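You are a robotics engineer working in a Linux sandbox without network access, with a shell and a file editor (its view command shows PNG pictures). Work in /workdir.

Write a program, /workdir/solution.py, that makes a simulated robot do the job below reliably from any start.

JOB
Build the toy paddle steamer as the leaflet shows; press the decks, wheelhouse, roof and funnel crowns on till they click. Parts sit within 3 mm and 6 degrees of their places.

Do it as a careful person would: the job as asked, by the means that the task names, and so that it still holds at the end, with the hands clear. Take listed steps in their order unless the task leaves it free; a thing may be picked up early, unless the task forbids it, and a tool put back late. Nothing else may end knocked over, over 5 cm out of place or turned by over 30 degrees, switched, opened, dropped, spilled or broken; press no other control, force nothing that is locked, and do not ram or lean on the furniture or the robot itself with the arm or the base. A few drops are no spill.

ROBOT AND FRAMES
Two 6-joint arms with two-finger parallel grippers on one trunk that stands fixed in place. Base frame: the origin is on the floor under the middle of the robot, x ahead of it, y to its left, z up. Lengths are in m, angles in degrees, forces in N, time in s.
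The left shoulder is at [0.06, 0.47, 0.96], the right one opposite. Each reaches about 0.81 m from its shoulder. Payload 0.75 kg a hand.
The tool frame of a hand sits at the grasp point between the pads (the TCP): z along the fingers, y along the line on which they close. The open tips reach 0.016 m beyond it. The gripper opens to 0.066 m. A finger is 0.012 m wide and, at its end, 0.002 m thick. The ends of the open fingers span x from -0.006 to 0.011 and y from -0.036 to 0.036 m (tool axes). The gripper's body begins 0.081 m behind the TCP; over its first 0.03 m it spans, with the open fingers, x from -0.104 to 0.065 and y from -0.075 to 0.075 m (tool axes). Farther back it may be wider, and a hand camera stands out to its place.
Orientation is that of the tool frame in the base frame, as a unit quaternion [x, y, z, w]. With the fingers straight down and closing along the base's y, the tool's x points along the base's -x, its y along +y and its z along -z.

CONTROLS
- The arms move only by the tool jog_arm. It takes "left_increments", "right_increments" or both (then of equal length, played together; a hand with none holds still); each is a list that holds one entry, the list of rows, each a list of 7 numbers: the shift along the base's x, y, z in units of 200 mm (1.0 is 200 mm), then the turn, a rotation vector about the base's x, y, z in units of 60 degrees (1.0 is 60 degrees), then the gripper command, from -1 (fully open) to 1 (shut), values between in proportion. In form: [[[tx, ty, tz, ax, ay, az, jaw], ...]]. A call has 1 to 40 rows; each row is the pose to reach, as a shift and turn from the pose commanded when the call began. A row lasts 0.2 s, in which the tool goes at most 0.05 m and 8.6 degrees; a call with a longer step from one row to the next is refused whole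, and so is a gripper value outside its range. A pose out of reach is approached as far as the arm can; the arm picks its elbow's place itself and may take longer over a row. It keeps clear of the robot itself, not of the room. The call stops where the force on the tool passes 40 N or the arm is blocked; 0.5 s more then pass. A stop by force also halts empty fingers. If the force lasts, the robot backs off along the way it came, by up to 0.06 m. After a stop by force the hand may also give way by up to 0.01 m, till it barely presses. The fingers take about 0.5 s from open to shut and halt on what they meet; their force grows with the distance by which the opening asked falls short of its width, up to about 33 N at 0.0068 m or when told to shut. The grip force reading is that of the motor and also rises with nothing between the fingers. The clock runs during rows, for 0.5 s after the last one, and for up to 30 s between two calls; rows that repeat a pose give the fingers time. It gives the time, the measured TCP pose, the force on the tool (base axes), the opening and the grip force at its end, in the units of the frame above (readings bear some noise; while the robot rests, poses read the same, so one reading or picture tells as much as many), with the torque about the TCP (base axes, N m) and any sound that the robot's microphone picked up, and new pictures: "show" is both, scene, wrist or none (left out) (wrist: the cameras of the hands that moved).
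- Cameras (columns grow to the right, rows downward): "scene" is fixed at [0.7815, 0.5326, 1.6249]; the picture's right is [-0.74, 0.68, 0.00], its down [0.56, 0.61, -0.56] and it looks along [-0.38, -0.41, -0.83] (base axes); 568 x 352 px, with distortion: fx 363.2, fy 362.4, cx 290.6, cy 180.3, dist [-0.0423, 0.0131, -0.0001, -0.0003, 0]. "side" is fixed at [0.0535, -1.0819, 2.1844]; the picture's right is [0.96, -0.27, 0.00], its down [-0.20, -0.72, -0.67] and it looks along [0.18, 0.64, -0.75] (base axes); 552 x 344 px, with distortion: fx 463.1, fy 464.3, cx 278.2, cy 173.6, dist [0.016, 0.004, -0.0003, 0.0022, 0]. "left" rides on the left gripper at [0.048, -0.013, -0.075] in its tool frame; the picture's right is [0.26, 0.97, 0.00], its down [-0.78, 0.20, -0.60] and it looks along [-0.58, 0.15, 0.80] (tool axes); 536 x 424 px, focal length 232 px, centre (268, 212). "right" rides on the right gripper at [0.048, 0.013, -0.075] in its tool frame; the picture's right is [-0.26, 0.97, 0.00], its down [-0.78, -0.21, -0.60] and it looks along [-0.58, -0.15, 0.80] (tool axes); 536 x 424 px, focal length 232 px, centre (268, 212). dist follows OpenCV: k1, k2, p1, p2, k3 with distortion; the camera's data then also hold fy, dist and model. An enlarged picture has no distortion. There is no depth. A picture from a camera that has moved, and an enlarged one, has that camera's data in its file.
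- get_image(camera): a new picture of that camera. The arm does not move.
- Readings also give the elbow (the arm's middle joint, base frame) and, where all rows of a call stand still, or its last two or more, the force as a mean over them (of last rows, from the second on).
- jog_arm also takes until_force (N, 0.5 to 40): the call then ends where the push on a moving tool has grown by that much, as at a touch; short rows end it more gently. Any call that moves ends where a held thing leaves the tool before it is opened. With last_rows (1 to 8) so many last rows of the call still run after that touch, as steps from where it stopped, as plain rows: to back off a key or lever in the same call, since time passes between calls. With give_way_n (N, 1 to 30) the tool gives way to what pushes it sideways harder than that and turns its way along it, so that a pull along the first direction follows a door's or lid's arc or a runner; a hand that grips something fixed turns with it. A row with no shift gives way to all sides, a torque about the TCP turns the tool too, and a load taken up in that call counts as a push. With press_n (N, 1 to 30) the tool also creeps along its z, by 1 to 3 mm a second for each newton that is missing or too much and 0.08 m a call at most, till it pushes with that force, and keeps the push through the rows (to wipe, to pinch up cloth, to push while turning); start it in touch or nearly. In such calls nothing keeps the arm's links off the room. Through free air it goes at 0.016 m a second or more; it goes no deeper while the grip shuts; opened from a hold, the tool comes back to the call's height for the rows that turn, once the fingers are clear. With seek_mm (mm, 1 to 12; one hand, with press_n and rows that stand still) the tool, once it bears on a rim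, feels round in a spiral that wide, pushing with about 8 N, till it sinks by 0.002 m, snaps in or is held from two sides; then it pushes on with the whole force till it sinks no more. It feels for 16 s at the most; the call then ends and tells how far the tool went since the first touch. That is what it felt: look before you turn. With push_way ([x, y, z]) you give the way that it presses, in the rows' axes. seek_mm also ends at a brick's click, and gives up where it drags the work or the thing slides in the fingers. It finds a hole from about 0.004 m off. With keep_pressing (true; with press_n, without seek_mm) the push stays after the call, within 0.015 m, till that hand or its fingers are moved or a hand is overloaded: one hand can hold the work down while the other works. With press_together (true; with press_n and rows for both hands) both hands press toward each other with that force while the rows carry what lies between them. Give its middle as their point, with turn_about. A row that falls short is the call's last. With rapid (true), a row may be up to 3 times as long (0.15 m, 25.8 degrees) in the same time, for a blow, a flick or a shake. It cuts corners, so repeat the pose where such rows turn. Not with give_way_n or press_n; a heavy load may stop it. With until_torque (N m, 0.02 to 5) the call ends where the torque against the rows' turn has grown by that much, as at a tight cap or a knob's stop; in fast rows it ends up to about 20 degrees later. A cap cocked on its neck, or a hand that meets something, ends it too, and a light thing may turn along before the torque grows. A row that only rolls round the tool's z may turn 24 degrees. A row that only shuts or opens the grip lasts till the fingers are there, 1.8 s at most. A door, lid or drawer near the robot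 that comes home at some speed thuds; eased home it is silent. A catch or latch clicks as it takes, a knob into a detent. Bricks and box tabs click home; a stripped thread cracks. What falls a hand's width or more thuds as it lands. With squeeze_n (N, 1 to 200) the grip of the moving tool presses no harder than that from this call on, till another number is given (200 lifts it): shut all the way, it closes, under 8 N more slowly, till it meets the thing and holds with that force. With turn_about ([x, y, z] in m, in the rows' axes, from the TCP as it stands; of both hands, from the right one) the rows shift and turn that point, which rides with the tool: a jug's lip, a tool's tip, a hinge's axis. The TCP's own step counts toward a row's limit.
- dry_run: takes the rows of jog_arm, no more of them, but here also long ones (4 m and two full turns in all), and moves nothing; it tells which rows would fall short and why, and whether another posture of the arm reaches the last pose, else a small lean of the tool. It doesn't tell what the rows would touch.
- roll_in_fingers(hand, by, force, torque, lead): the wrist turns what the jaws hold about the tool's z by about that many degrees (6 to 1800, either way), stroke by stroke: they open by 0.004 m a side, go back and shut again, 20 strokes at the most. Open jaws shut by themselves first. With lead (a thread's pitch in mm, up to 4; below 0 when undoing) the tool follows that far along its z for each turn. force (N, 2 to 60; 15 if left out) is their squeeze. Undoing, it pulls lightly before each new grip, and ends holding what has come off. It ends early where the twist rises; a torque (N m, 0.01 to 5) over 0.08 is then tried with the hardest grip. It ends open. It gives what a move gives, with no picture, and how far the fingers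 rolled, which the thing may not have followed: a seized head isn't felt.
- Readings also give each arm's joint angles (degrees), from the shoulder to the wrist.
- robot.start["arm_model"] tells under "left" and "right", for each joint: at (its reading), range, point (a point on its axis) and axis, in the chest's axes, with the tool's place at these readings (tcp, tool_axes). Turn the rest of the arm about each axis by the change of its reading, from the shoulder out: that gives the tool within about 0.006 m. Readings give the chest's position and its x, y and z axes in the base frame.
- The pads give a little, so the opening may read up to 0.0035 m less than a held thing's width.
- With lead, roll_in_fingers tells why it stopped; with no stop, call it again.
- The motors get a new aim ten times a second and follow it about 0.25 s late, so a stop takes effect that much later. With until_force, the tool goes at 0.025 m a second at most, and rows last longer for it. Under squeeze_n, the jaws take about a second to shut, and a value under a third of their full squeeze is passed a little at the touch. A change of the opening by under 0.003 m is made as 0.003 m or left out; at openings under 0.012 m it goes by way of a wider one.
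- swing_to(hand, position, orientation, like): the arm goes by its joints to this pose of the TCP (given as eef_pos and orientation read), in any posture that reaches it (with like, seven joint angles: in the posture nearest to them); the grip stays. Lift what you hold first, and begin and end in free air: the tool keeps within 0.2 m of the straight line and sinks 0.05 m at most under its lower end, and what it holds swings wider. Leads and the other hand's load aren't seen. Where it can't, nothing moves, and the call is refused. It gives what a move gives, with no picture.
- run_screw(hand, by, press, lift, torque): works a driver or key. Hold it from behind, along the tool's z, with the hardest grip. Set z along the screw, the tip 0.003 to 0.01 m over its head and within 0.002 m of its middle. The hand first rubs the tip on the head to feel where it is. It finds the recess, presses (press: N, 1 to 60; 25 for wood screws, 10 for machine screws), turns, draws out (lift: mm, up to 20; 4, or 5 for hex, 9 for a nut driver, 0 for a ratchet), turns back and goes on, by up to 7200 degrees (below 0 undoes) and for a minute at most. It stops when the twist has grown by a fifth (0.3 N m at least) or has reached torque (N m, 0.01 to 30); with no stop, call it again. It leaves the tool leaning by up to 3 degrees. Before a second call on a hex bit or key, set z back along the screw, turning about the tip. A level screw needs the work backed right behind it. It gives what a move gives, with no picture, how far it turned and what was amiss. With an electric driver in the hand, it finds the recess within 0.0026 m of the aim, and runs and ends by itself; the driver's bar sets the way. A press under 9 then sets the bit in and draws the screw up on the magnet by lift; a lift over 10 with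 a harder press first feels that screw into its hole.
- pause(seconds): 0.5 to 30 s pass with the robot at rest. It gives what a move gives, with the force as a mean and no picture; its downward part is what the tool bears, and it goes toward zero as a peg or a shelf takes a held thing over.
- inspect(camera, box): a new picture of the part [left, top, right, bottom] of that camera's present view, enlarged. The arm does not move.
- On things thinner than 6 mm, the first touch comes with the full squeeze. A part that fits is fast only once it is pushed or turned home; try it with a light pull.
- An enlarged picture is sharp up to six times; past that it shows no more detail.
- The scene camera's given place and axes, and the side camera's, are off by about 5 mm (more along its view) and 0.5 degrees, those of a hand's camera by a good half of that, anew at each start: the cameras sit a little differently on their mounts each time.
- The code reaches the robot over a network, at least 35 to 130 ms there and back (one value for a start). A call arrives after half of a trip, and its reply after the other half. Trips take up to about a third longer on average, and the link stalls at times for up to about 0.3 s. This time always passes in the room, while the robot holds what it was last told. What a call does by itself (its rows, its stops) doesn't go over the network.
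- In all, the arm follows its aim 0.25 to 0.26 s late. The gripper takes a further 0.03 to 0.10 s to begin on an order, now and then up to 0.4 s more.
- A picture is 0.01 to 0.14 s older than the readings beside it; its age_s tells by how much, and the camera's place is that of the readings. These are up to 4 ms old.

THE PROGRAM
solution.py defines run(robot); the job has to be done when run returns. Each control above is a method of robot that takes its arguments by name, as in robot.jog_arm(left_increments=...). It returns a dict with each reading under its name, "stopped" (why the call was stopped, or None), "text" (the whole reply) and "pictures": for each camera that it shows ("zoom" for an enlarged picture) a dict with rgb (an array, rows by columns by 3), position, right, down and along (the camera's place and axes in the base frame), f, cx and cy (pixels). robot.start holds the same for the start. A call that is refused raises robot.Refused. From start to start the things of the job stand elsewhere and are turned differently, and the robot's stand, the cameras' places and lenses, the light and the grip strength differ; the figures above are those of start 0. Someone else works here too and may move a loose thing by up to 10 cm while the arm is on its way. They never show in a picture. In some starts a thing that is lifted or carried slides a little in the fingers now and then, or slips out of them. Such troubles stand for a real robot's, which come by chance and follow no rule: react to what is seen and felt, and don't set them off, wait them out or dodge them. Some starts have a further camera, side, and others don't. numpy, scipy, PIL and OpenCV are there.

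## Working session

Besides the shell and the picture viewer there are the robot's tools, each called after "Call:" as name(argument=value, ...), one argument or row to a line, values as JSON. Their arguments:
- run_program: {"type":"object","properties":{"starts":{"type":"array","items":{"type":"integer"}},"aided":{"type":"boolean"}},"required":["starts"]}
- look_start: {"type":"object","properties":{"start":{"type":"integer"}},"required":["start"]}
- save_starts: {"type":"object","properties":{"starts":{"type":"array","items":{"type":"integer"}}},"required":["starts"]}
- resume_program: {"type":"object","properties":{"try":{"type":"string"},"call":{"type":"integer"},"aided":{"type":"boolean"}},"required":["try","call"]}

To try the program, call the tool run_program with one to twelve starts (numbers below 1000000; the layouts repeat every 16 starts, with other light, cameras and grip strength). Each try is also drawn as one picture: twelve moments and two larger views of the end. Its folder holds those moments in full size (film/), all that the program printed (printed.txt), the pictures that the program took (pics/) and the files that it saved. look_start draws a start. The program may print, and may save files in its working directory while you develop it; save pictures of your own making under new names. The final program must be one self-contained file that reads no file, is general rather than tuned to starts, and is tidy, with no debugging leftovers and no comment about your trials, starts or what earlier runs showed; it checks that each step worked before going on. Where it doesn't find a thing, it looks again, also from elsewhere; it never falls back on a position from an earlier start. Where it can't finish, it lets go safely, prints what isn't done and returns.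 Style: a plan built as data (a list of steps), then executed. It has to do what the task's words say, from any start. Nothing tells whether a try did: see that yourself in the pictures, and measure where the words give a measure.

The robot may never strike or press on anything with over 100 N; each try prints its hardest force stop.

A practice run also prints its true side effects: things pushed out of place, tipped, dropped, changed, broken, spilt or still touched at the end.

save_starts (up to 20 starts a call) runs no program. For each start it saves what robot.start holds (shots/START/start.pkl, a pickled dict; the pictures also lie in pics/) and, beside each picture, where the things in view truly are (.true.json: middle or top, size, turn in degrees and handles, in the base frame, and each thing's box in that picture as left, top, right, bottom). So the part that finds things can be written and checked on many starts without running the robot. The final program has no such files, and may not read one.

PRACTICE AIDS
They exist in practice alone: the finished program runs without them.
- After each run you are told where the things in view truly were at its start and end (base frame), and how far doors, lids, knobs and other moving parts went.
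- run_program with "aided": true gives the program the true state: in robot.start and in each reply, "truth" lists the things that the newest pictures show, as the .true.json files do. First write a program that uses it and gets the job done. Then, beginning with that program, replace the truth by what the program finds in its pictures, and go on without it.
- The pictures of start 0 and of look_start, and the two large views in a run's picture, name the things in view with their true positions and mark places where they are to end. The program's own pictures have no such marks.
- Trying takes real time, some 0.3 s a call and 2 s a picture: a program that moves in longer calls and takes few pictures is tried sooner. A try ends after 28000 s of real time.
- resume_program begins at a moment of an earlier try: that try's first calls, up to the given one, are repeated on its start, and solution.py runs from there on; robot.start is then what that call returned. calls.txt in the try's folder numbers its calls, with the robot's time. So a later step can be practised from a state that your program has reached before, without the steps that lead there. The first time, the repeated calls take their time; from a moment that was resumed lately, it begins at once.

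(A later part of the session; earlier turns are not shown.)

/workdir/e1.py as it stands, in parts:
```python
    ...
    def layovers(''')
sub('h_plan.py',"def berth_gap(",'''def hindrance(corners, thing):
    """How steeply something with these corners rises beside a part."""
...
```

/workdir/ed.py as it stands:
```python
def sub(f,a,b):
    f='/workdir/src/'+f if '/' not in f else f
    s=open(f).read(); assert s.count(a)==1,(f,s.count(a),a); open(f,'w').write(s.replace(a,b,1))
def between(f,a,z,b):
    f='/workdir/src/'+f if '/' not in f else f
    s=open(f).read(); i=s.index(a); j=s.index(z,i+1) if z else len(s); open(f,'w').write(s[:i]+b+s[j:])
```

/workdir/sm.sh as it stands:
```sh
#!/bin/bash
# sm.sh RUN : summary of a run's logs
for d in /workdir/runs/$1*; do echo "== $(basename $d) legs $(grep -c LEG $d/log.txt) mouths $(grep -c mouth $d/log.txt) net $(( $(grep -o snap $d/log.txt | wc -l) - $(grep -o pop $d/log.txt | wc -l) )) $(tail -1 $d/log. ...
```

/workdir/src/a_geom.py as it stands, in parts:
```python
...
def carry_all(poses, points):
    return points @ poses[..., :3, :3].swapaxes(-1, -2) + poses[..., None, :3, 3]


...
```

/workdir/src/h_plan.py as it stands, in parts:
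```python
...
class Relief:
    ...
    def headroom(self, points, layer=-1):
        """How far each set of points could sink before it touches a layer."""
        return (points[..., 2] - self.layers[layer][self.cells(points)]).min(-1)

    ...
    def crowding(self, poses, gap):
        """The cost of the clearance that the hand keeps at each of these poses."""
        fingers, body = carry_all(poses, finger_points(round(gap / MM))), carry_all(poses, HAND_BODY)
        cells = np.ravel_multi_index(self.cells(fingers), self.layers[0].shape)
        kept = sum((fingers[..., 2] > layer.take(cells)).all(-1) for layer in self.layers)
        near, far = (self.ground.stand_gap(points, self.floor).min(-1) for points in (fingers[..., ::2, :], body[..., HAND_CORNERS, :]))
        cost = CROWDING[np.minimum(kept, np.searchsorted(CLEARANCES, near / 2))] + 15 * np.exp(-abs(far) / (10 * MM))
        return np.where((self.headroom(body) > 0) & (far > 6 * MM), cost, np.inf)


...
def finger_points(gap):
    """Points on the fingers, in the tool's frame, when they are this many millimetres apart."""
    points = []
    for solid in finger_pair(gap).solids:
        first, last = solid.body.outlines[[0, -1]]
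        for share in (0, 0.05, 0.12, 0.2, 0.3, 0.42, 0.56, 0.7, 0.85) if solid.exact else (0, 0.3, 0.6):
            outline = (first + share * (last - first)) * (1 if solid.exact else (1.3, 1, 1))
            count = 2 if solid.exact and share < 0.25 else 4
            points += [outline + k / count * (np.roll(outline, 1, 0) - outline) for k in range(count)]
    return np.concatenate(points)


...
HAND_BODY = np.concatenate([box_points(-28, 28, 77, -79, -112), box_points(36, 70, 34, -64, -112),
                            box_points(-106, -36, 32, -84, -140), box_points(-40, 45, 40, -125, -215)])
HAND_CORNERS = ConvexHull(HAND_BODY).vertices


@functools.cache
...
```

View /workdir/v/a.png

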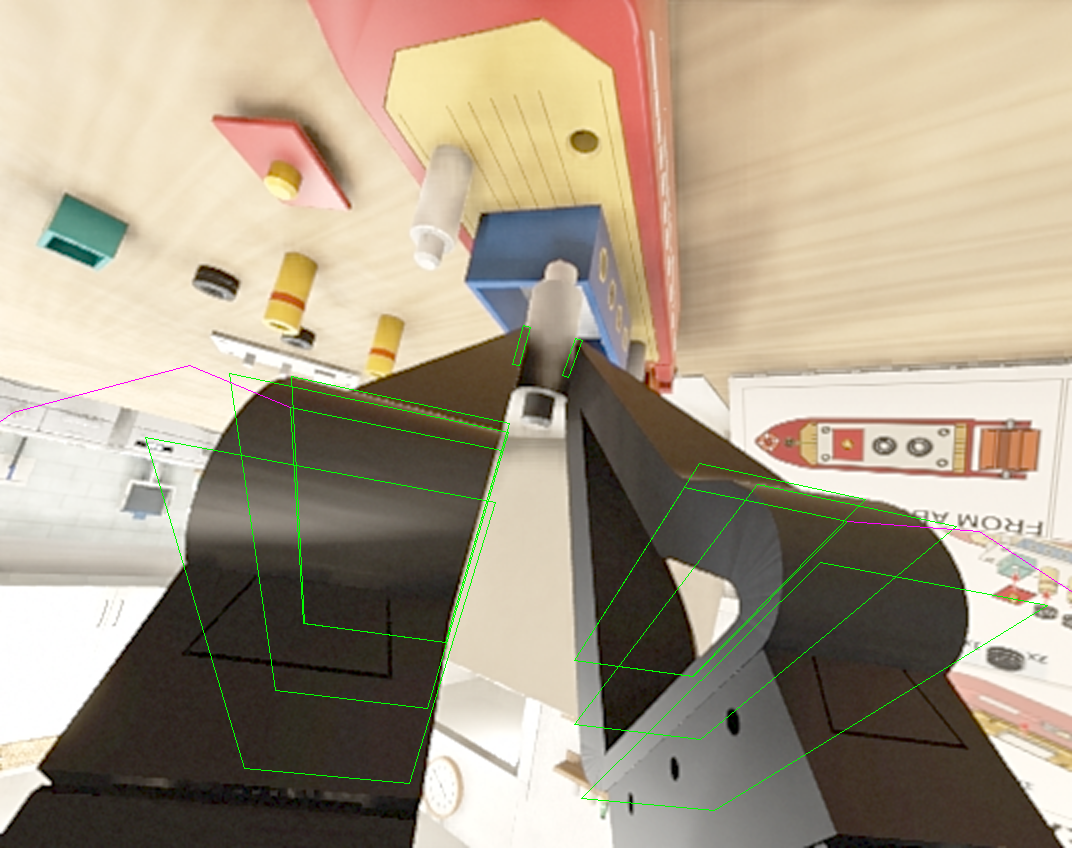

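```bash
cd /workdir && cat dry.py; (time python dry.py 9 10) 2>&1 | cut -c1-400 | tail -8; python - <<'E'
from ed import *
sub('h_plan.py',"""            outline = (first + share * (last - first)) * (1 if solid.exact else (1.3, 1, 1))
""","""            outline = inner + (first + share * (last - first) - inner) * (1 if solid.exact else (1.3, 1.22, 1))
""")
sub('h_plan.py',"""        first, last = solid.body.outlines[[0, -1]]
        for share in (0, 0.05""","""        first, last = solid.body.outlines[[0, -1]]
        inner = Y * math.copysign(gap / 2 * MM, first[0, 1])
        for share in (0, 0.05""")
sub('h_plan.py',"""        return np.where((self.headroom(body) > 0) & (far > 6 * MM), cost, np.inf)""","""        cost += 4 * (self.headroom(carry_all(poses, SIGHT_LINES), 0) < 0)
        return np.where((self.headroom(body) > 0) & (far > 6 * MM), cost, np.inf)""")
sub('h_plan.py','''"""The cost of the clearance that the hand keeps at each of these poses."""''','''"""The cost of the clearance that the hand keeps at each of these poses, and of a blocked view."""''')
sub('h_plan.py',"""HAND_CORNERS = ConvexHull(HAND_BODY).vertices
""","""HAND_CORNERS = ConvexHull(HAND_BODY).vertices
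SIGHT_LINES = np.concatenate([np.linspace(PINCH, np.array([48, y, -75]) * MM, 16)[3:12] for y in (-13, 13)])
""")
E
(time python dry.py 9 10) 2>&1 | cut -c1-400 | tail -8
```

```text
"""Plan a whole build offline, teleporting the parts."""
from x2 import *
import types,c_parts
from lay import drawlay,BY
from mont import mont
class Dry(Logged):
    def note(s,*a):
        if V: print(*a)
    def recover(s,*a): raise Defeat('x')
    def tow(s,t): print('TOW',t.cost,t.pull,carry(t.reach,PINCH),tilt(t.source(0))); t.thing.put(s.table,inverse(s.table.pose)@t.result,SEATED)
    def pick(s,l): s.L.append(l)
    def place(s,l): l.thing.put(s.fitted[l.step.onto],l.step.seat,SEATED)
def load(n):
    T,g=pickle.load(open(f'/workdir/v/lay{n}.pkl','rb')); b=Dry(types.SimpleNamespace(start=pickle.load(open('/workdir/shots/0/start.pkl','rb')))); b.ground=g; b.L=[]
    for k,p in T: b.things.append(Thing(BY[k],b.table,p,spread(1,1,0,0,0,1)))
    b.fitted['rack']=b.of_kind(RACK)[0]; return b
V='-v' in sys.argv
if __name__=='__main__':
  for n in [int(a) for a in sys.argv[1:] if a!='-v']:
    b=load(n); bad=[]
    try:
        b.site_hull()
        for st in PLAN:
            try:
                if st.kind not in b.missing or st.kind is PILLAR and 'forward star' not in st.name: b.perform(st)
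            except Defeat as e:
                bad.append(st.name); t=[t for t in b.loose if t.kind is st.kind][0]; t.put(b.fitted[st.onto],st.seat,SEATED); b.fitted[st.name]=t
    except Defeat as e: bad.append(str(e))
    print(n,'%.0fs'%(time.time()-b.t0),len(b.L),'legs FAIL' if bad else 'legs',bad or '',' '.join('%s%s:%s%.0f/%.0f'%(l.thing.kind.name.split()[0][:4],'>'*(l.step.name in('table','rack')),l.arm.side[0],l.cost,tilt(l.step.seat@inverse(l.twin)@l.grasp)) for l in b.L if l.cost>12 or l.step.name in('table','rack','hull')),flush=True)
    cv2.imwrite(f'v/dry{n}.png',drawlay(load(n),[(HULL.shape,b.site)]+[(l.thing.shape,l.step.seat) for l in b.L if l.step.name=='table']))
9 56s 22 legs  funn>:r7/5 moto>:l8/5 hull:l8/15 ball:l15/0 whee:r15/30 roof:r15/30 flag:l46/55
10 46s 25 legs  moto>:r7/5 padd>:r8/3 hull:r7/10 ball:r16/10 main>:l47/35 main:r13/20 salo>:l29/35 pill:r14/35 pill:l17/40 mast:l13/30 flag>:l14/10

real	1m42.049s
user	1m39.139s
sys	0m2.205s
9 59s 22 legs  funn>:r7/5 moto>:l8/5 hull:l8/15 ball:l15/0 whee:r17/25 roof:r15/30 flag:l46/55
10 50s 25 legs  moto>:r7/5 padd>:r8/3 hull:r7/10 ball:r16/10 main>:l47/35 main:r13/20 salo>:l30/35 pill:r14/35 pill:l17/40 mast:l13/30 flag>:l14/10

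real	1m49.484s
user	1m42.378s
sys	0m5.081s
```

```bash
cd /workdir && (python dry.py 0 1 2 3 4 5 6 > v/d1.txt 2>&1 & python dry.py 7 8 11 12 13 14 15 > v/d2.txt 2>&1; wait); cat v/d1.txt v/d2.txt | cut -c1-260; cat src/a_geom.py src/b_solids.py; cat src/header.txt build.py
```

```text
0 51s 23 legs  padd>:r8/7 pill>:l9/5 hull>:l15/10 hull:l7/10 moto:r15/15 ball:l15/0 uppe:r12/25 whee:r17/35 roof>:r16/5
1 57s 25 legs  roof>:r6/5 padd>:r9/2 life>:l10/5 ball>:r10/20 hull:r5/5 moto:r13/15 ball:r15/0 flag>:l12/15 main:l20/30 padd:r18/22 salo:l14/30 pill:l18/35 mast:l23/45
2 48s 24 legs  padd>:r8/2 ball>:r16/5 hull:r7/15 moto>:l21/5 moto:r15/15 ball:r15/0 flag>:l9/10 main:l15/20
3 50s 26 legs  funn>:r7/5 funn>:r7/5 padd>:r7/8 crow>:r13/20 hull:r6/5 ball:r15/0 main>:l70/25 main>:l45/10 main:l22/30 salo:l16/35 flag:l29/40
TOW 17.923192888639885 [-0.04  0.02 -0.  ] [-0.06  0.04  0.01] 34.00000000000002
4 69s 29 legs  roof>:r7/5 padd>:r8/8 hull:r7/10 moto>:l21/5 ball:r18/15 mast>:l26/31 main>:l47/55 main>:r27/35 padd:r14/13 salo>:l20/5 pill:l14/35 mast:l30/60 flag>:l69/18 flag>:r39/50
5 46s 23 legs  padd>:r7/3 ball>:r21/20 hull:r5/5 ball:r15/0 flag>:l11/15 main:l25/35
6 50s 25 legs  padd>:r7/8 pill>:l11/5 ball>:r8/5 hull:r6/10 moto>:l22/5 moto:r14/15 ball:r15/0 flag>:l8/5 main:l14/20 pill:r13/30
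7 59s 23 legs  roof>:r6/5 funn>:l7/5 padd>:l10/7 hull:l6/5 ball:l16/0 funn:l13/30
8 47s 23 legs  padd>:r7/8 ball>:r8/5 hull:r6/5 ball:r15/0 main:l13/20 salo:l13/20 flag>:l16/25
11 48s 25 legs  padd>:r7/3 pill>:l9/5 roof>:r9/5 hull>:r15/5 hull:r6/5 moto>:l28/15 moto:l14/15 ball:l15/0
12 44s 24 legs  padd>:r7/7 ball>:l8/5 hull>:l17/20 hull:r6/5 moto>:r32/40 ball:l17/0 pill:l13/30
13 45s 23 legs  funn>:r8/5 moto>:r8/5 ball>:l10/0 hull:l11/25 moto:r13/5 ball:l17/0 whee:r15/30 roof:r14/30
14 50s 25 legs  roof>:r7/5 padd>:r8/7 salo>:r9/10 hull:r6/5 moto>:r26/35 ball:r15/0 flag>:l9/10 main:l16/15 pill:l13/30
15 51s 24 legs  whee>:r7/5 padd>:r7/7 ball>:r9/10 moto>:r9/15 hull:r8/10 ball:r15/0 funn:r12/20
import contextlib
import functools
import itertools
import math
import re
from dataclasses import dataclass, field, replace

import cv2
import numpy as np
from scipy import ndimage
from scipy.sparse import csgraph
from scipy.spatial import ConvexHull
from scipy.spatial.transform import Rotation

MM = 0.001
DEG = math.pi / 180
X, Y, Z = np.eye(3)


# ---------------------------------------------------------------- rigid motions

def turn(vector):
    """The rotation matrix of a rotation vector (radians)."""
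    return cv2.Rodrigues(np.asarray(vector, float))[0]


def turn_vector(rotation):
    return cv2.Rodrigues(np.ascontiguousarray(rotation))[0].ravel()


def frame(position=(0, 0, 0), rotation=np.eye(3)):
    """One pose or a stack of them."""
    pose = np.zeros(max(np.shape(position)[:-1], rotation.shape[:-2], key=len) + (4, 4))
    pose[..., :3, :3], pose[..., :3, 3], pose[..., 3, 3] = rotation, position, 1
    return pose


def at(x=0, y=0, z=0, yaw=0):
    """A level pose, given in millimetres and degrees."""
    return frame(np.array([x, y, z]) * MM, turn(Z * yaw * DEG))


def inverse(pose):
    return frame(-pose[:3, 3] @ pose[:3, :3], pose[:3, :3].T)


def carry(pose, points):
    return points @ pose[:3, :3].T + pose[:3, 3]


def carry_all(poses, points):
    return points @ poses[..., :3, :3].swapaxes(-1, -2) + poses[..., None, :3, 3]


def shifted(pose, shift):
    return frame(pose[..., :3, 3] + shift, pose[..., :3, :3])


def nudged(pose, twist):
    """The pose shifted by twist[:3] and turned about its own origin by twist[3:]."""
    return frame(pose[:3, 3] + twist[:3], turn(twist[3:]) @ pose[:3, :3])


def twist_between(start, end):
    return np.r_[end[:3, 3] - start[:3, 3], turn_vector(end[:3, :3] @ start[:3, :3].T)]


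def lever(offset):
    """The matrix that restates a twist at a point lying `offset` away."""
    matrix = np.eye(6)
    matrix[:3, 3:] = np.cross(offset, np.eye(3))
    return matrix


def in_axes(rotation):
    """The matrix that rotates both halves of a twist."""
    return np.kron(np.eye(2), rotation)


def spread(x, y, z, roll, pitch, yaw):
    """The covariance of a twist with these deviations (millimetres and degrees)."""
    return np.diag((np.array([x, y, z, roll, pitch, yaw]) * np.repeat([MM, DEG], 3)) ** 2)


def length(vectors):
    return np.sqrt(np.sum(np.square(vectors), axis=-1))


def unit(vectors):
    return vectors / np.maximum(length(vectors), 1e-12)[..., None]


def angle_between(a, b):
    return math.acos(np.clip(unit(a) @ unit(b), -1, 1))
from a_geom import *


# ---------------------------------------------------------------- solids

class Loft:
    """A convex body through a stack of outlines with equally many corners (mm)."""

    def __init__(self, outlines):
        self.outlines = np.array(outlines, float) * MM
        self.corners = self.outlines.reshape(-1, 3)
        planes = ConvexHull(self.corners).equations
        planes = planes[np.unique(planes.round(4), axis=0, return_index=True)[1]]
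        self.normals, self.offsets = planes[:, :3], planes[:, 3]
        self.middle = (self.corners.min(0) + self.corners.max(0)) / 2
        self.radius = length(self.corners - self.middle).max()

    def segments(self, eye):
        """The lines that can show as edges from `eye`, as pairs of end points."""
        rims = np.stack([self.outlines, np.roll(self.outlines, -1, 1)], 2)
        return np.concatenate([rims.reshape(-1, 2, 3), self.uprights(eye).reshape(-1, 2, 3)])

    def uprights(self, eye):
        return np.stack([self.outlines[:-1], self.outlines[1:]], 2)

    def encloses(self, points, depth):
        return (points @ self.normals.T + self.offsets < -depth).all(1)

    def cross(self, eye, rays):
        """Where the rays enter and leave the body, and through which faces."""
        slope = rays @ self.normals.T + 1e-12
        reach = -(self.normals @ eye + self.offsets) / slope
        entries = np.where(slope < 0, reach, -np.inf)
        exits = np.where(slope > 0, reach, np.inf)
        face_in, face_out, rows = entries.argmax(1), exits.argmin(1), np.arange(len(rays))
        return entries[rows, face_in], exits[rows, face_out], face_in, face_out


class Lathe(Loft):
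    """A convex body turned about an upright axis, from a profile of (radius, height)."""

    def __init__(self, profile, x=0, y=0):
        angles = np.arange(24) * math.tau / 24
        circle = np.stack([np.cos(angles), np.sin(angles), 0 * angles], 1) * 1.007
        super().__init__([circle * r + (x, y, z) for r, z in profile])
        self.profile = np.array(profile, float) * MM
        self.axis = np.array([x, y]) * MM

    def uprights(self, eye):
        pairs = np.stack([self.profile[:-1], self.profile[1:]], 1)
        r, z = pairs[..., 0], pairs[..., 1]
        away = eye[:2] - self.axis
        at_eye = r[:, 0] + (r[:, 1] - r[:, 0]) * (eye[2] - z[:, 0]) / (z[:, 1] - z[:, 0])
        half = np.arccos(np.clip(at_eye / (length(away) + 1e-9), -1, 1))
        angle = (math.atan2(away[1], away[0]) + np.stack([half, -half]))[..., None]
        return np.stack([self.axis[0] + r * np.cos(angle), self.axis[1] + r * np.sin(angle),
                         z + 0 * angle], -1)


def prism(polygon, bottom, top):
    return Loft([[(x, y, z) for x, y in polygon] for z in (bottom, top)])


def block(size_x, size_y, bottom, top, x=0, y=0, bevel=0):
    """A box about (x, y) whose top edges may be bevelled."""
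    levels = [(0, bottom), (0, top - bevel), (bevel, top)] if bevel else [(0, bottom), (0, top)]
    return Loft([[(x + i * (size_x / 2 - cut), y + j * (size_y / 2 - cut), z)
                  for i, j in ((1, 1), (-1, 1), (-1, -1), (1, -1))] for cut, z in levels])


def peg(radius, bottom, top, x=0, y=0, bevel=0):
    """A cylinder about (x, y) whose top edge may be bevelled."""
    tip = [(radius, top - bevel), (radius - bevel, top)] if bevel else [(radius, top)]
    return Lathe([(radius, bottom)] + tip, x, y)


def bore(radius, bottom, top, x=0, y=0, sink=1):
    """The two bodies that make up a hole with a countersunk mouth."""
    return [peg(radius, bottom - 0.01, top - sink + 0.01, x, y),
            Lathe([(radius, top - sink), (radius + sink, top + 0.01)], x, y)]


def plate(polygon, near, far):
    """A polygon in (x, z), drawn out along y."""
    return Loft([[(x, y, z) for x, z in polygon] for y in (near, far)])


def mirrored(half):
    """The polygon that has this half and its mirror image about the x axis."""
    return list(half) + [(x, -y) for x, y in reversed(half)]


@dataclass
class Solid:
    colour: str
    body: Loft
    holes: list = field(default_factory=list)
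    exact: bool = True      # whether its edges are known well enough to measure by

    def moved(self, pose, exact):
        body, *holes = (Loft(carry(pose, loft.outlines) / MM) for loft in [self.body] + self.holes)
        return Solid(self.colour, body, holes, exact and self.exact)

    def hit(self, eye, rays):
        """How far along each ray the solid is met (inf if not), and its normal there."""
        depth, end, face, _ = self.body.cross(eye, rays)
        normal = self.body.normals[face]
        voids = []
        for hole in self.holes:
            near = np.flatnonzero(passing(eye, rays, hole.middle, hole.radius) & (depth < end))
            if len(near):
                voids.append((hole, near, *hole.cross(eye, rays[near])))
        for hole, near, start, stop, _, face in voids + voids[-2::-1]:
            inside = (start <= depth[near]) & (depth[near] < stop)
            depth[near[inside]] = stop[inside]
            normal[near[inside]] = -hole.normals[face[inside]]
        return np.where((depth < end) & (depth > 0), depth, np.inf), normal


def passing(eye, rays, middle, radius):
    """Which unit rays from `eye` pass through a ball."""
    offset = middle - eye
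    return offset @ offset - np.maximum(rays @ offset, 0) ** 2 < radius ** 2


def dotted(segments, spacing):
    """Points spread along segments: the segment of each, and how far along it lies."""
    counts = np.ceil(length(segments[:, 1] - segments[:, 0]) / spacing - 0.05).astype(int)
    which = np.repeat(np.arange(len(segments)), counts)
    return which, (np.arange(len(which)) - (np.cumsum(counts) - counts)[which] + 0.5) / counts[which]


class Shape:
    """A rigid thing made of solids."""

    def __init__(self, *solids):
        self.solids = solids
        corners = np.concatenate([solid.body.corners for solid in solids])
        self.corners = corners[ConvexHull(corners).vertices]
        self.middle = (corners.min(0) + corners.max(0)) / 2
        self.radius = length(corners - self.middle).max()
        self.girth = np.median(np.ptp(corners, axis=0))

    def segments(self, eye):
        return np.concatenate([loft.segments(eye) for solid in self.solids if solid.exact
                               for loft in [solid.body] + solid.holes])

    def contains(self, points, depth=0):
        """Whether any of the points lies at least this deep within the shape."""
        for solid in self.solids:
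            inside = points[length(points - solid.body.middle) < solid.body.radius]
            inside = inside[solid.body.encloses(inside, depth)]
            for hole in solid.holes if len(inside) else ():
                inside = inside[~hole.encloses(inside, -depth)]
            if len(inside):
                return True
        return False


def cast(placed, rays):
    """Trace unit rays from the origin to (shape, pose) pairs.

    Gives each ray's depth, the index of the pair met (or -1), its colour and its normal.
    """
    depth, owner = np.full(len(rays), np.inf), np.full(len(rays), -1)
    colour, normal = np.full(len(rays), 'table', 'U8'), np.zeros_like(rays)
    for index, (shape, pose) in enumerate(placed):
        near = np.flatnonzero(passing(np.zeros(3), rays, carry(pose, shape.middle), shape.radius))
        eye, local = -pose[:3, 3] @ pose[:3, :3], rays[near] @ pose[:3, :3]
        for solid in shape.solids if len(near) else ():
            some = np.flatnonzero(passing(eye, local, solid.body.middle, solid.body.radius))
            if len(some):
                reach, facing = solid.hit(eye, local[some])
                first = reach < depth[near[some]]
                rows = near[some[first]]
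                depth[rows], owner[rows], colour[rows] = reach[first], index, solid.colour
                normal[rows] = facing[first] @ pose[:3, :3].T
    return depth, owner, colour, normal
"""Builds the toy paddle steamer.

PLAN lists the leaflet's steps and `run` carries them out. The hand cameras find the parts by colour
and measure them by fitting their shapes to edges; the same measurements calibrate the arms.
Each step is checked by the grip's opening, by sight and, where a part has to click, by ear.
"""
"""Concatenate src into a self-contained file."""
import re,sys
ORDER='a_geom b_solids c_parts d_sight e_belief f_arm g_bench g2_search h_plan i_look j_work'.split()
out=[open('/workdir/src/header.txt').read()]
for f in ORDER:
    L=[l for l in open(f'/workdir/src/{f}.py').read().split('\n') if not re.match(r'from \w+ import \*',l) and '# DEV' not in l]
    out.append('\n'.join(L).strip('\n')+'\n\n\n')
s=''.join(out).rstrip('\n')+'\n'
s=s.replace('def run(robot, Builder=Builder)','def run(robot)')
assert 'note' not in s.replace('denote','') and 'DEV' not in s
open(sys.argv[1] if len(sys.argv)>1 else '/workdir/solution.py','w').write(s)
compile(s,'s','exec'); print(s.count('\n'),'lines; long:',sum(len(l)>120 for l in s.split('\n')))
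```

Call:
run_program(
  starts=[53,46,47,67,52],
)

```text
start 53: the program ran to its end; ended at 953 s after 821 calls; force stops 0; side effects: none; picture: runs/053_start53/film.png
truly, at the start (base frame, m): boat hull middle [0.507, -0.119, 0.769], turned -104.0 degrees; ballast bar middle [0.559, -0.207, 0.752], turned 66.0 degrees; clockwork motor middle [0.445, -0.292, 0.755], turned 110.0 degrees; paddle wheel middle [0.387, -0.139, 0.769], turned -77.0 degrees; deck pillar middle [0.521, 0.121, 0.765], turned -75.0 degrees; deck pillar middle [0.43, 0.033, 0.765], turned 108.0 degrees; deck pillar middle [0.458, -0.081, 0.765], turned 75.0 degrees; deck pillar middle [0.354, 0.143, 0.765], turned -180.0 degrees; boat funnel middle [0.376, -0.329, 0.767], turned 169.0 degrees; boat funnel middle [0.424, -0.434, 0.767], turned 131.0 degrees; boat saloon middle [0.35, 0.051, 0.758], turned -101.0 degrees; boat mast middle [0.475, 0.25, 0.796], turned -101.0 degrees; boat flag middle [0.568, 0.108, 0.754], turned -33.0 degrees; life ring middle [0.45, 0.123, 0.774], turned -101.0 degrees; main deck middle [0.615, 0.176, 0.754], turned 92.0 degrees; funnel crown middle [0.284, -0.219, 0.752], turned 25.0 degrees
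truly, at the end (base frame, m): boat hull middle [0.396, -0.129, 0.769], turned 139.0 degrees; ballast bar middle [0.372, -0.108, 0.756], turned -41.0 degrees; clockwork motor middle [0.439, -0.165, 0.76], turned 139.0 degrees; paddle wheel middle [0.491, -0.209, 0.773], turned 139.0 degrees; deck pillar middle [0.372, -0.082, 0.794], turned -104.0 degrees; deck pillar middle [0.461, -0.16, 0.794], turned 18.0 degrees; deck pillar middle [0.436, -0.188, 0.794], turned 6.0 degrees; deck pillar middle [0.347, -0.111, 0.794], turned 93.0 degrees; boat funnel middle [0.432, -0.16, 0.837], turned 51.0 degrees; boat funnel middle [0.406, -0.138, 0.837], turned -123.0 degrees; boat saloon middle [0.404, -0.135, 0.794], turned 139.0 degrees; boat mast middle [0.327, -0.068, 0.814], turned -81.0 degrees; boat flag middle [0.337, -0.077, 0.852], turned 141.0 degrees; life ring middle [0.307, -0.051, 0.785], turned -173.0 degrees; main deck middle [0.4, -0.132, 0.782], turned 139.0 degrees; funnel crown middle [0.432, -0.16, 0.858], turned -52.0 degrees

start 46: the program ran to its end; ended at 990 s after 831 calls; force stops 0; side effects: none; picture: runs/053_start46/film.png
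truly, at the start (base frame, m): boat hull middle [0.557, -0.167, 0.761], turned 76.0 degrees; ballast bar middle [0.431, -0.21, 0.744], turned 13.0 degrees; clockwork motor middle [0.52, 0.051, 0.747], turned -132.0 degrees; paddle wheel middle [0.392, -0.06, 0.76], turned -99.0 degrees; deck pillar middle [0.354, 0.348, 0.757], turned -90.0 degrees; deck pillar middle [0.435, 0.325, 0.757], turned -137.0 degrees; deck pillar middle [0.474, 0.35, 0.757], turned 89.0 degrees; deck pillar middle [0.376, 0.115, 0.757], turned 4.0 degrees; boat funnel middle [0.491, -0.393, 0.759], turned 72.0 degrees; boat funnel middle [0.338, -0.248, 0.759], turned -46.0 degrees; boat saloon middle [0.379, 0.045, 0.75], turned -146.0 degrees; boat mast middle [0.427, 0.296, 0.788], turned -95.0 degrees; boat flag middle [0.581, 0.286, 0.763], turned -36.0 degrees; life ring middle [0.415, 0.166, 0.766], turned -95.0 degrees; main deck middle [0.583, 0.259, 0.745], turned -94.0 degrees; funnel crown middle [0.353, -0.129, 0.743], turned 123.0 degrees
truly, at the end (base frame, m): boat hull middle [0.399, -0.022, 0.761], turned 139.0 degrees; ballast bar middle [0.375, -0.001, 0.748], turned -41.0 degrees; clockwork motor middle [0.441, -0.059, 0.751], turned 139.0 degrees; paddle wheel middle [0.492, -0.103, 0.764], turned 139.0 degrees; deck pillar middle [0.35, -0.004, 0.786], turned 102.0 degrees; deck pillar middle [0.375, 0.025, 0.786], turned -83.0 degrees; deck pillar middle [0.463, -0.053, 0.786], turned 149.0 degrees; deck pillar middle [0.438, -0.082, 0.786], turned 39.0 degrees; boat funnel middle [0.435, -0.053, 0.828], turned 26.0 degrees; boat funnel middle [0.409, -0.031, 0.828], turned 156.0 degrees; boat saloon middle [0.406, -0.029, 0.786], turned 139.0 degrees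; boat mast middle [0.33, 0.039, 0.806], turned 110.0 degrees; boat flag middle [0.34, 0.03, 0.844], turned 139.0 degrees; life ring middle [0.31, 0.056, 0.777], turned 54.0 degrees; main deck middle [0.403, -0.025, 0.773], turned 139.0 degrees; funnel crown middle [0.409, -0.031, 0.85], turned 114.0 degrees

start 47: the program ran to its end; ended at 1302 s after 1123 calls; force stops 0; side effects: none; picture: runs/053_start47/film.png
truly, at the start (base frame, m): boat hull middle [0.509, -0.033, 0.763], turned -88.0 degrees; ballast bar middle [0.39, 0.019, 0.746], turned -171.0 degrees; clockwork motor middle [0.33, 0.081, 0.749], turned 86.0 degrees; paddle wheel middle [0.378, -0.057, 0.763], turned -78.0 degrees; deck pillar middle [0.311, 0.212, 0.759], turned 122.0 degrees; deck pillar middle [0.295, 0.159, 0.759], turned 32.0 degrees; deck pillar middle [0.417, 0.117, 0.759], turned -79.0 degrees; deck pillar middle [0.446, -0.011, 0.759], turned -42.0 degrees; boat funnel middle [0.589, -0.117, 0.761], turned -22.0 degrees; boat funnel middle [0.446, -0.267, 0.761], turned -176.0 degrees; boat saloon middle [0.473, 0.314, 0.752], turned -103.0 degrees; boat mast middle [0.401, 0.3, 0.79], turned -88.0 degrees; boat flag middle [0.481, 0.204, 0.748], turned 174.0 degrees; life ring middle [0.407, 0.17, 0.768], turned -88.0 degrees; main deck middle [0.551, 0.235, 0.747], turned 92.0 degrees; funnel crown middle [0.424, -0.312, 0.745], turned -60.0 degrees
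truly, at the end (base frame, m): boat hull middle [0.335, -0.063, 0.763], turned 23.0 degrees; ballast bar middle [0.365, -0.05, 0.75], turned 23.0 degrees; clockwork motor middle [0.284, -0.085, 0.753], turned -157.0 degrees; paddle wheel middle [0.221, -0.112, 0.766], turned -157.0 degrees; deck pillar middle [0.373, -0.026, 0.788], turned 153.0 degrees; deck pillar middle [0.279, -0.107, 0.788], turned 149.0 degrees; deck pillar middle [0.388, -0.061, 0.788], turned -171.0 degrees; boat funnel middle [0.323, -0.068, 0.83], turned 140.0 degrees; boat funnel middle [0.292, -0.081, 0.83], turned 172.0 degrees; boat saloon middle [0.326, -0.067, 0.788], turned 23.0 degrees; boat mast middle [0.42, -0.027, 0.808], turned 14.0 degrees; boat flag middle [0.408, -0.032, 0.846], turned 24.0 degrees; life ring middle [0.444, -0.016, 0.779], turned 39.0 degrees; main deck middle [0.331, -0.065, 0.776], turned 23.0 degrees; funnel crown middle [0.292, -0.081, 0.852], turned -55.0 degrees; funnel crown middle [0.323, -0.068, 0.852], turned -37.0 degrees

start 67: the program ran to its end; ended at 938 s after 850 calls; force stops 0; side effects: none; picture: runs/053_start67/film.png
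truly, at the start (base frame, m): boat hull middle [0.499, -0.125, 0.767], turned -102.0 degrees; ballast bar middle [0.37, -0.213, 0.75], turned -28.0 degrees; clockwork motor middle [0.352, -0.321, 0.753], turned -143.0 degrees; paddle wheel middle [0.415, -0.093, 0.766], turned -101.0 degrees; deck pillar middle [0.375, 0.064, 0.763], turned -162.0 degrees; deck pillar middle [0.539, 0.031, 0.763], turned -23.0 degrees; deck pillar middle [0.42, 0.053, 0.763], turned 65.0 degrees; deck pillar middle [0.303, -0.05, 0.763], turned 124.0 degrees; boat funnel middle [0.361, -0.032, 0.765], turned 154.0 degrees; boat funnel middle [0.408, -0.16, 0.765], turned 12.0 degrees; boat saloon middle [0.521, 0.154, 0.755], turned 81.0 degrees; boat mast middle [0.472, 0.257, 0.794], turned -108.0 degrees; boat flag middle [0.584, 0.034, 0.752], turned -158.0 degrees; life ring middle [0.432, 0.133, 0.772], turned -108.0 degrees; main deck middle [0.603, 0.149, 0.751], turned -94.0 degrees; funnel crown middle [0.43, -0.383, 0.749], turned 64.0 degrees
truly, at the end (base frame, m): boat hull middle [0.408, -0.064, 0.767], turned 139.0 degrees; ballast bar middle [0.385, -0.043, 0.754], turned -41.0 degrees; clockwork motor middle [0.45, -0.101, 0.757], turned 139.0 degrees; paddle wheel middle [0.502, -0.145, 0.77], turned -41.0 degrees; deck pillar middle [0.472, -0.095, 0.792], turned 105.0 degrees; deck pillar middle [0.383, -0.017, 0.792], turned -41.0 degrees; deck pillar middle [0.359, -0.046, 0.792], turned 61.0 degrees; deck pillar middle [0.448, -0.124, 0.792], turned 34.0 degrees; boat funnel middle [0.418, -0.073, 0.834], turned 94.0 degrees; boat funnel middle [0.443, -0.095, 0.834], turned 46.0 degrees; boat saloon middle [0.416, -0.07, 0.791], turned 139.0 degrees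; boat mast middle [0.339, -0.004, 0.812], turned -170.0 degrees; boat flag middle [0.349, -0.012, 0.85], turned 140.0 degrees; life ring middle [0.319, 0.014, 0.783], turned -126.0 degrees; main deck middle [0.412, -0.067, 0.779], turned 139.0 degrees; funnel crown middle [0.443, -0.095, 0.856], turned -101.0 degrees

start 52: the program ran to its end; ended at 1310 s after 1141 calls; force stops 0; side effects: none; picture: runs/053_start52/film.png
truly, at the start (base frame, m): boat hull middle [0.567, -0.097, 0.772], turned -100.0 degrees; ballast bar middle [0.417, 0.06, 0.755], turned -124.0 degrees; clockwork motor middle [0.42, 0.255, 0.758], turned -32.0 degrees; paddle wheel middle [0.425, -0.098, 0.771], turned -98.0 degrees; deck pillar middle [0.394, 0.173, 0.768], turned 171.0 degrees; deck pillar middle [0.508, 0.048, 0.768], turned -148.0 degrees; deck pillar middle [0.427, 0.001, 0.768], turned 26.0 degrees; deck pillar middle [0.455, -0.043, 0.768], turned -110.0 degrees; boat funnel middle [0.589, -0.278, 0.77], turned 164.0 degrees; boat funnel middle [0.534, -0.287, 0.77], turned 77.0 degrees; boat saloon middle [0.479, 0.309, 0.761], turned 172.0 degrees; boat mast middle [0.556, 0.232, 0.799], turned -94.0 degrees; boat flag middle [0.705, 0.172, 0.755], turned 93.0 degrees; life ring middle [0.548, 0.102, 0.777], turned -94.0 degrees; main deck middle [0.641, 0.147, 0.756], turned -99.0 degrees; funnel crown middle [0.354, -0.438, 0.754], turned -143.0 degrees
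truly, at the end (base frame, m): boat hull middle [0.467, -0.144, 0.772], turned 158.0 degrees; ballast bar middle [0.437, -0.133, 0.759], turned -22.0 degrees; clockwork motor middle [0.519, -0.165, 0.762], turned 159.0 degrees; paddle wheel middle [0.582, -0.189, 0.775], turned 159.0 degrees; deck pillar middle [0.385, 0.154, 0.754], turned 154.0 degrees; deck pillar middle [0.415, -0.144, 0.797], turned 147.0 degrees; deck pillar middle [0.538, -0.152, 0.797], turned -51.0 degrees; deck pillar middle [0.524, -0.188, 0.797], turned -156.0 degrees; boat funnel middle [0.589, -0.278, 0.77], turned 164.0 degrees; boat funnel middle [0.534, -0.287, 0.77], turned 77.0 degrees; boat saloon middle [0.476, -0.148, 0.797], turned 159.0 degrees; boat mast middle [0.556, 0.232, 0.799], turned -94.0 degrees; boat flag middle [0.705, 0.172, 0.755], turned 93.0 degrees; life ring middle [0.548, 0.102, 0.777], turned -94.0 degrees; main deck middle [0.472, -0.146, 0.784], turned 158.0 degrees; funnel crown middle [0.354, -0.438, 0.754], turned -143.0 degrees
Stopped: dev limit. Not done: forward starboard pillar, upper deck, aft funnel, forward funnel, wheelhouse, aft crown, forward crown, roof, mast, life ring, flag
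```

```bash
cd /workdir; ./sm.sh 053
```

```text
== 053_start46 legs 25 mouths 25 net 6 [830 986s] PLACED flag flag [0.5 0.2 1.7] [-0.1  0.3  0.2]
== 053_start47 legs 33 mouths 28 net 6 [1122 1298s] PLACED flag flag [-0.3  0.   0.8] [0.1 0.  0.4]
[232 269s] MISHAP the ballast is not in its seat
[252 280s] hunt []
[274 334s] MISHAP the hull is not where it was
[302 363s] GONE wheelhouse [np.float64(0.020924630804186266), np.float64(0.023264027838079467), np.float64(0.025578961410680716)]
[302 363s] GONE pillar [np.float64(0.09196820791798281), np.float64(0.13688854982825047), np.float64(0.06909812033524153), np.floa
[302 363s] hunt []
[311 388s] MISHAP the pillar is not where it was
[328 403s] hunt []
[341 421s] MISHAP the pillar is not where it was
[358 435s] hunt []
[374 455s] MISHAP the pillar has shifted in the fingers
[405 482s] hunt []
== 053_start52 legs 19 mouths 15 net 1 [1140 1305s] MISHAP the pillar is not where it was
[67 51s] stock ['pillar', 'flag'] 0.7438866989052191
[88 95s] hunt ['pillar']
[112 127s] hunt []
[532 693s] MISHAP the pillar is not where it was
[552 710s] hunt ['pillar']
[576 730s] hunt ['pillar']
[585 742s] hunt ['pillar']
[609 763s] GONE flag [np.float64(0.032543263256159284), np.float64(0.30921786877452945)]
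[609 763s] hunt ['pillar']
[644 820s] MISHAP no pillar is to be seen
[664 831s] hunt ['pillar']
[688 851s] hunt ['pillar']
== 053_start53 legs 24 mouths 23 net 6 [820 948s] PLACED flag flag [ 0.3 -0.4  0.8] [0.2 0.7 1.3]
[765 895s] MISHAP the flag is not where it was
[786 913s] hunt []
== 053_start67 legs 24 mouths 26 net 6 [849 934s] PLACED flag flag [0.3 0.  1.4] [-0.2  0.4  0.8]
```

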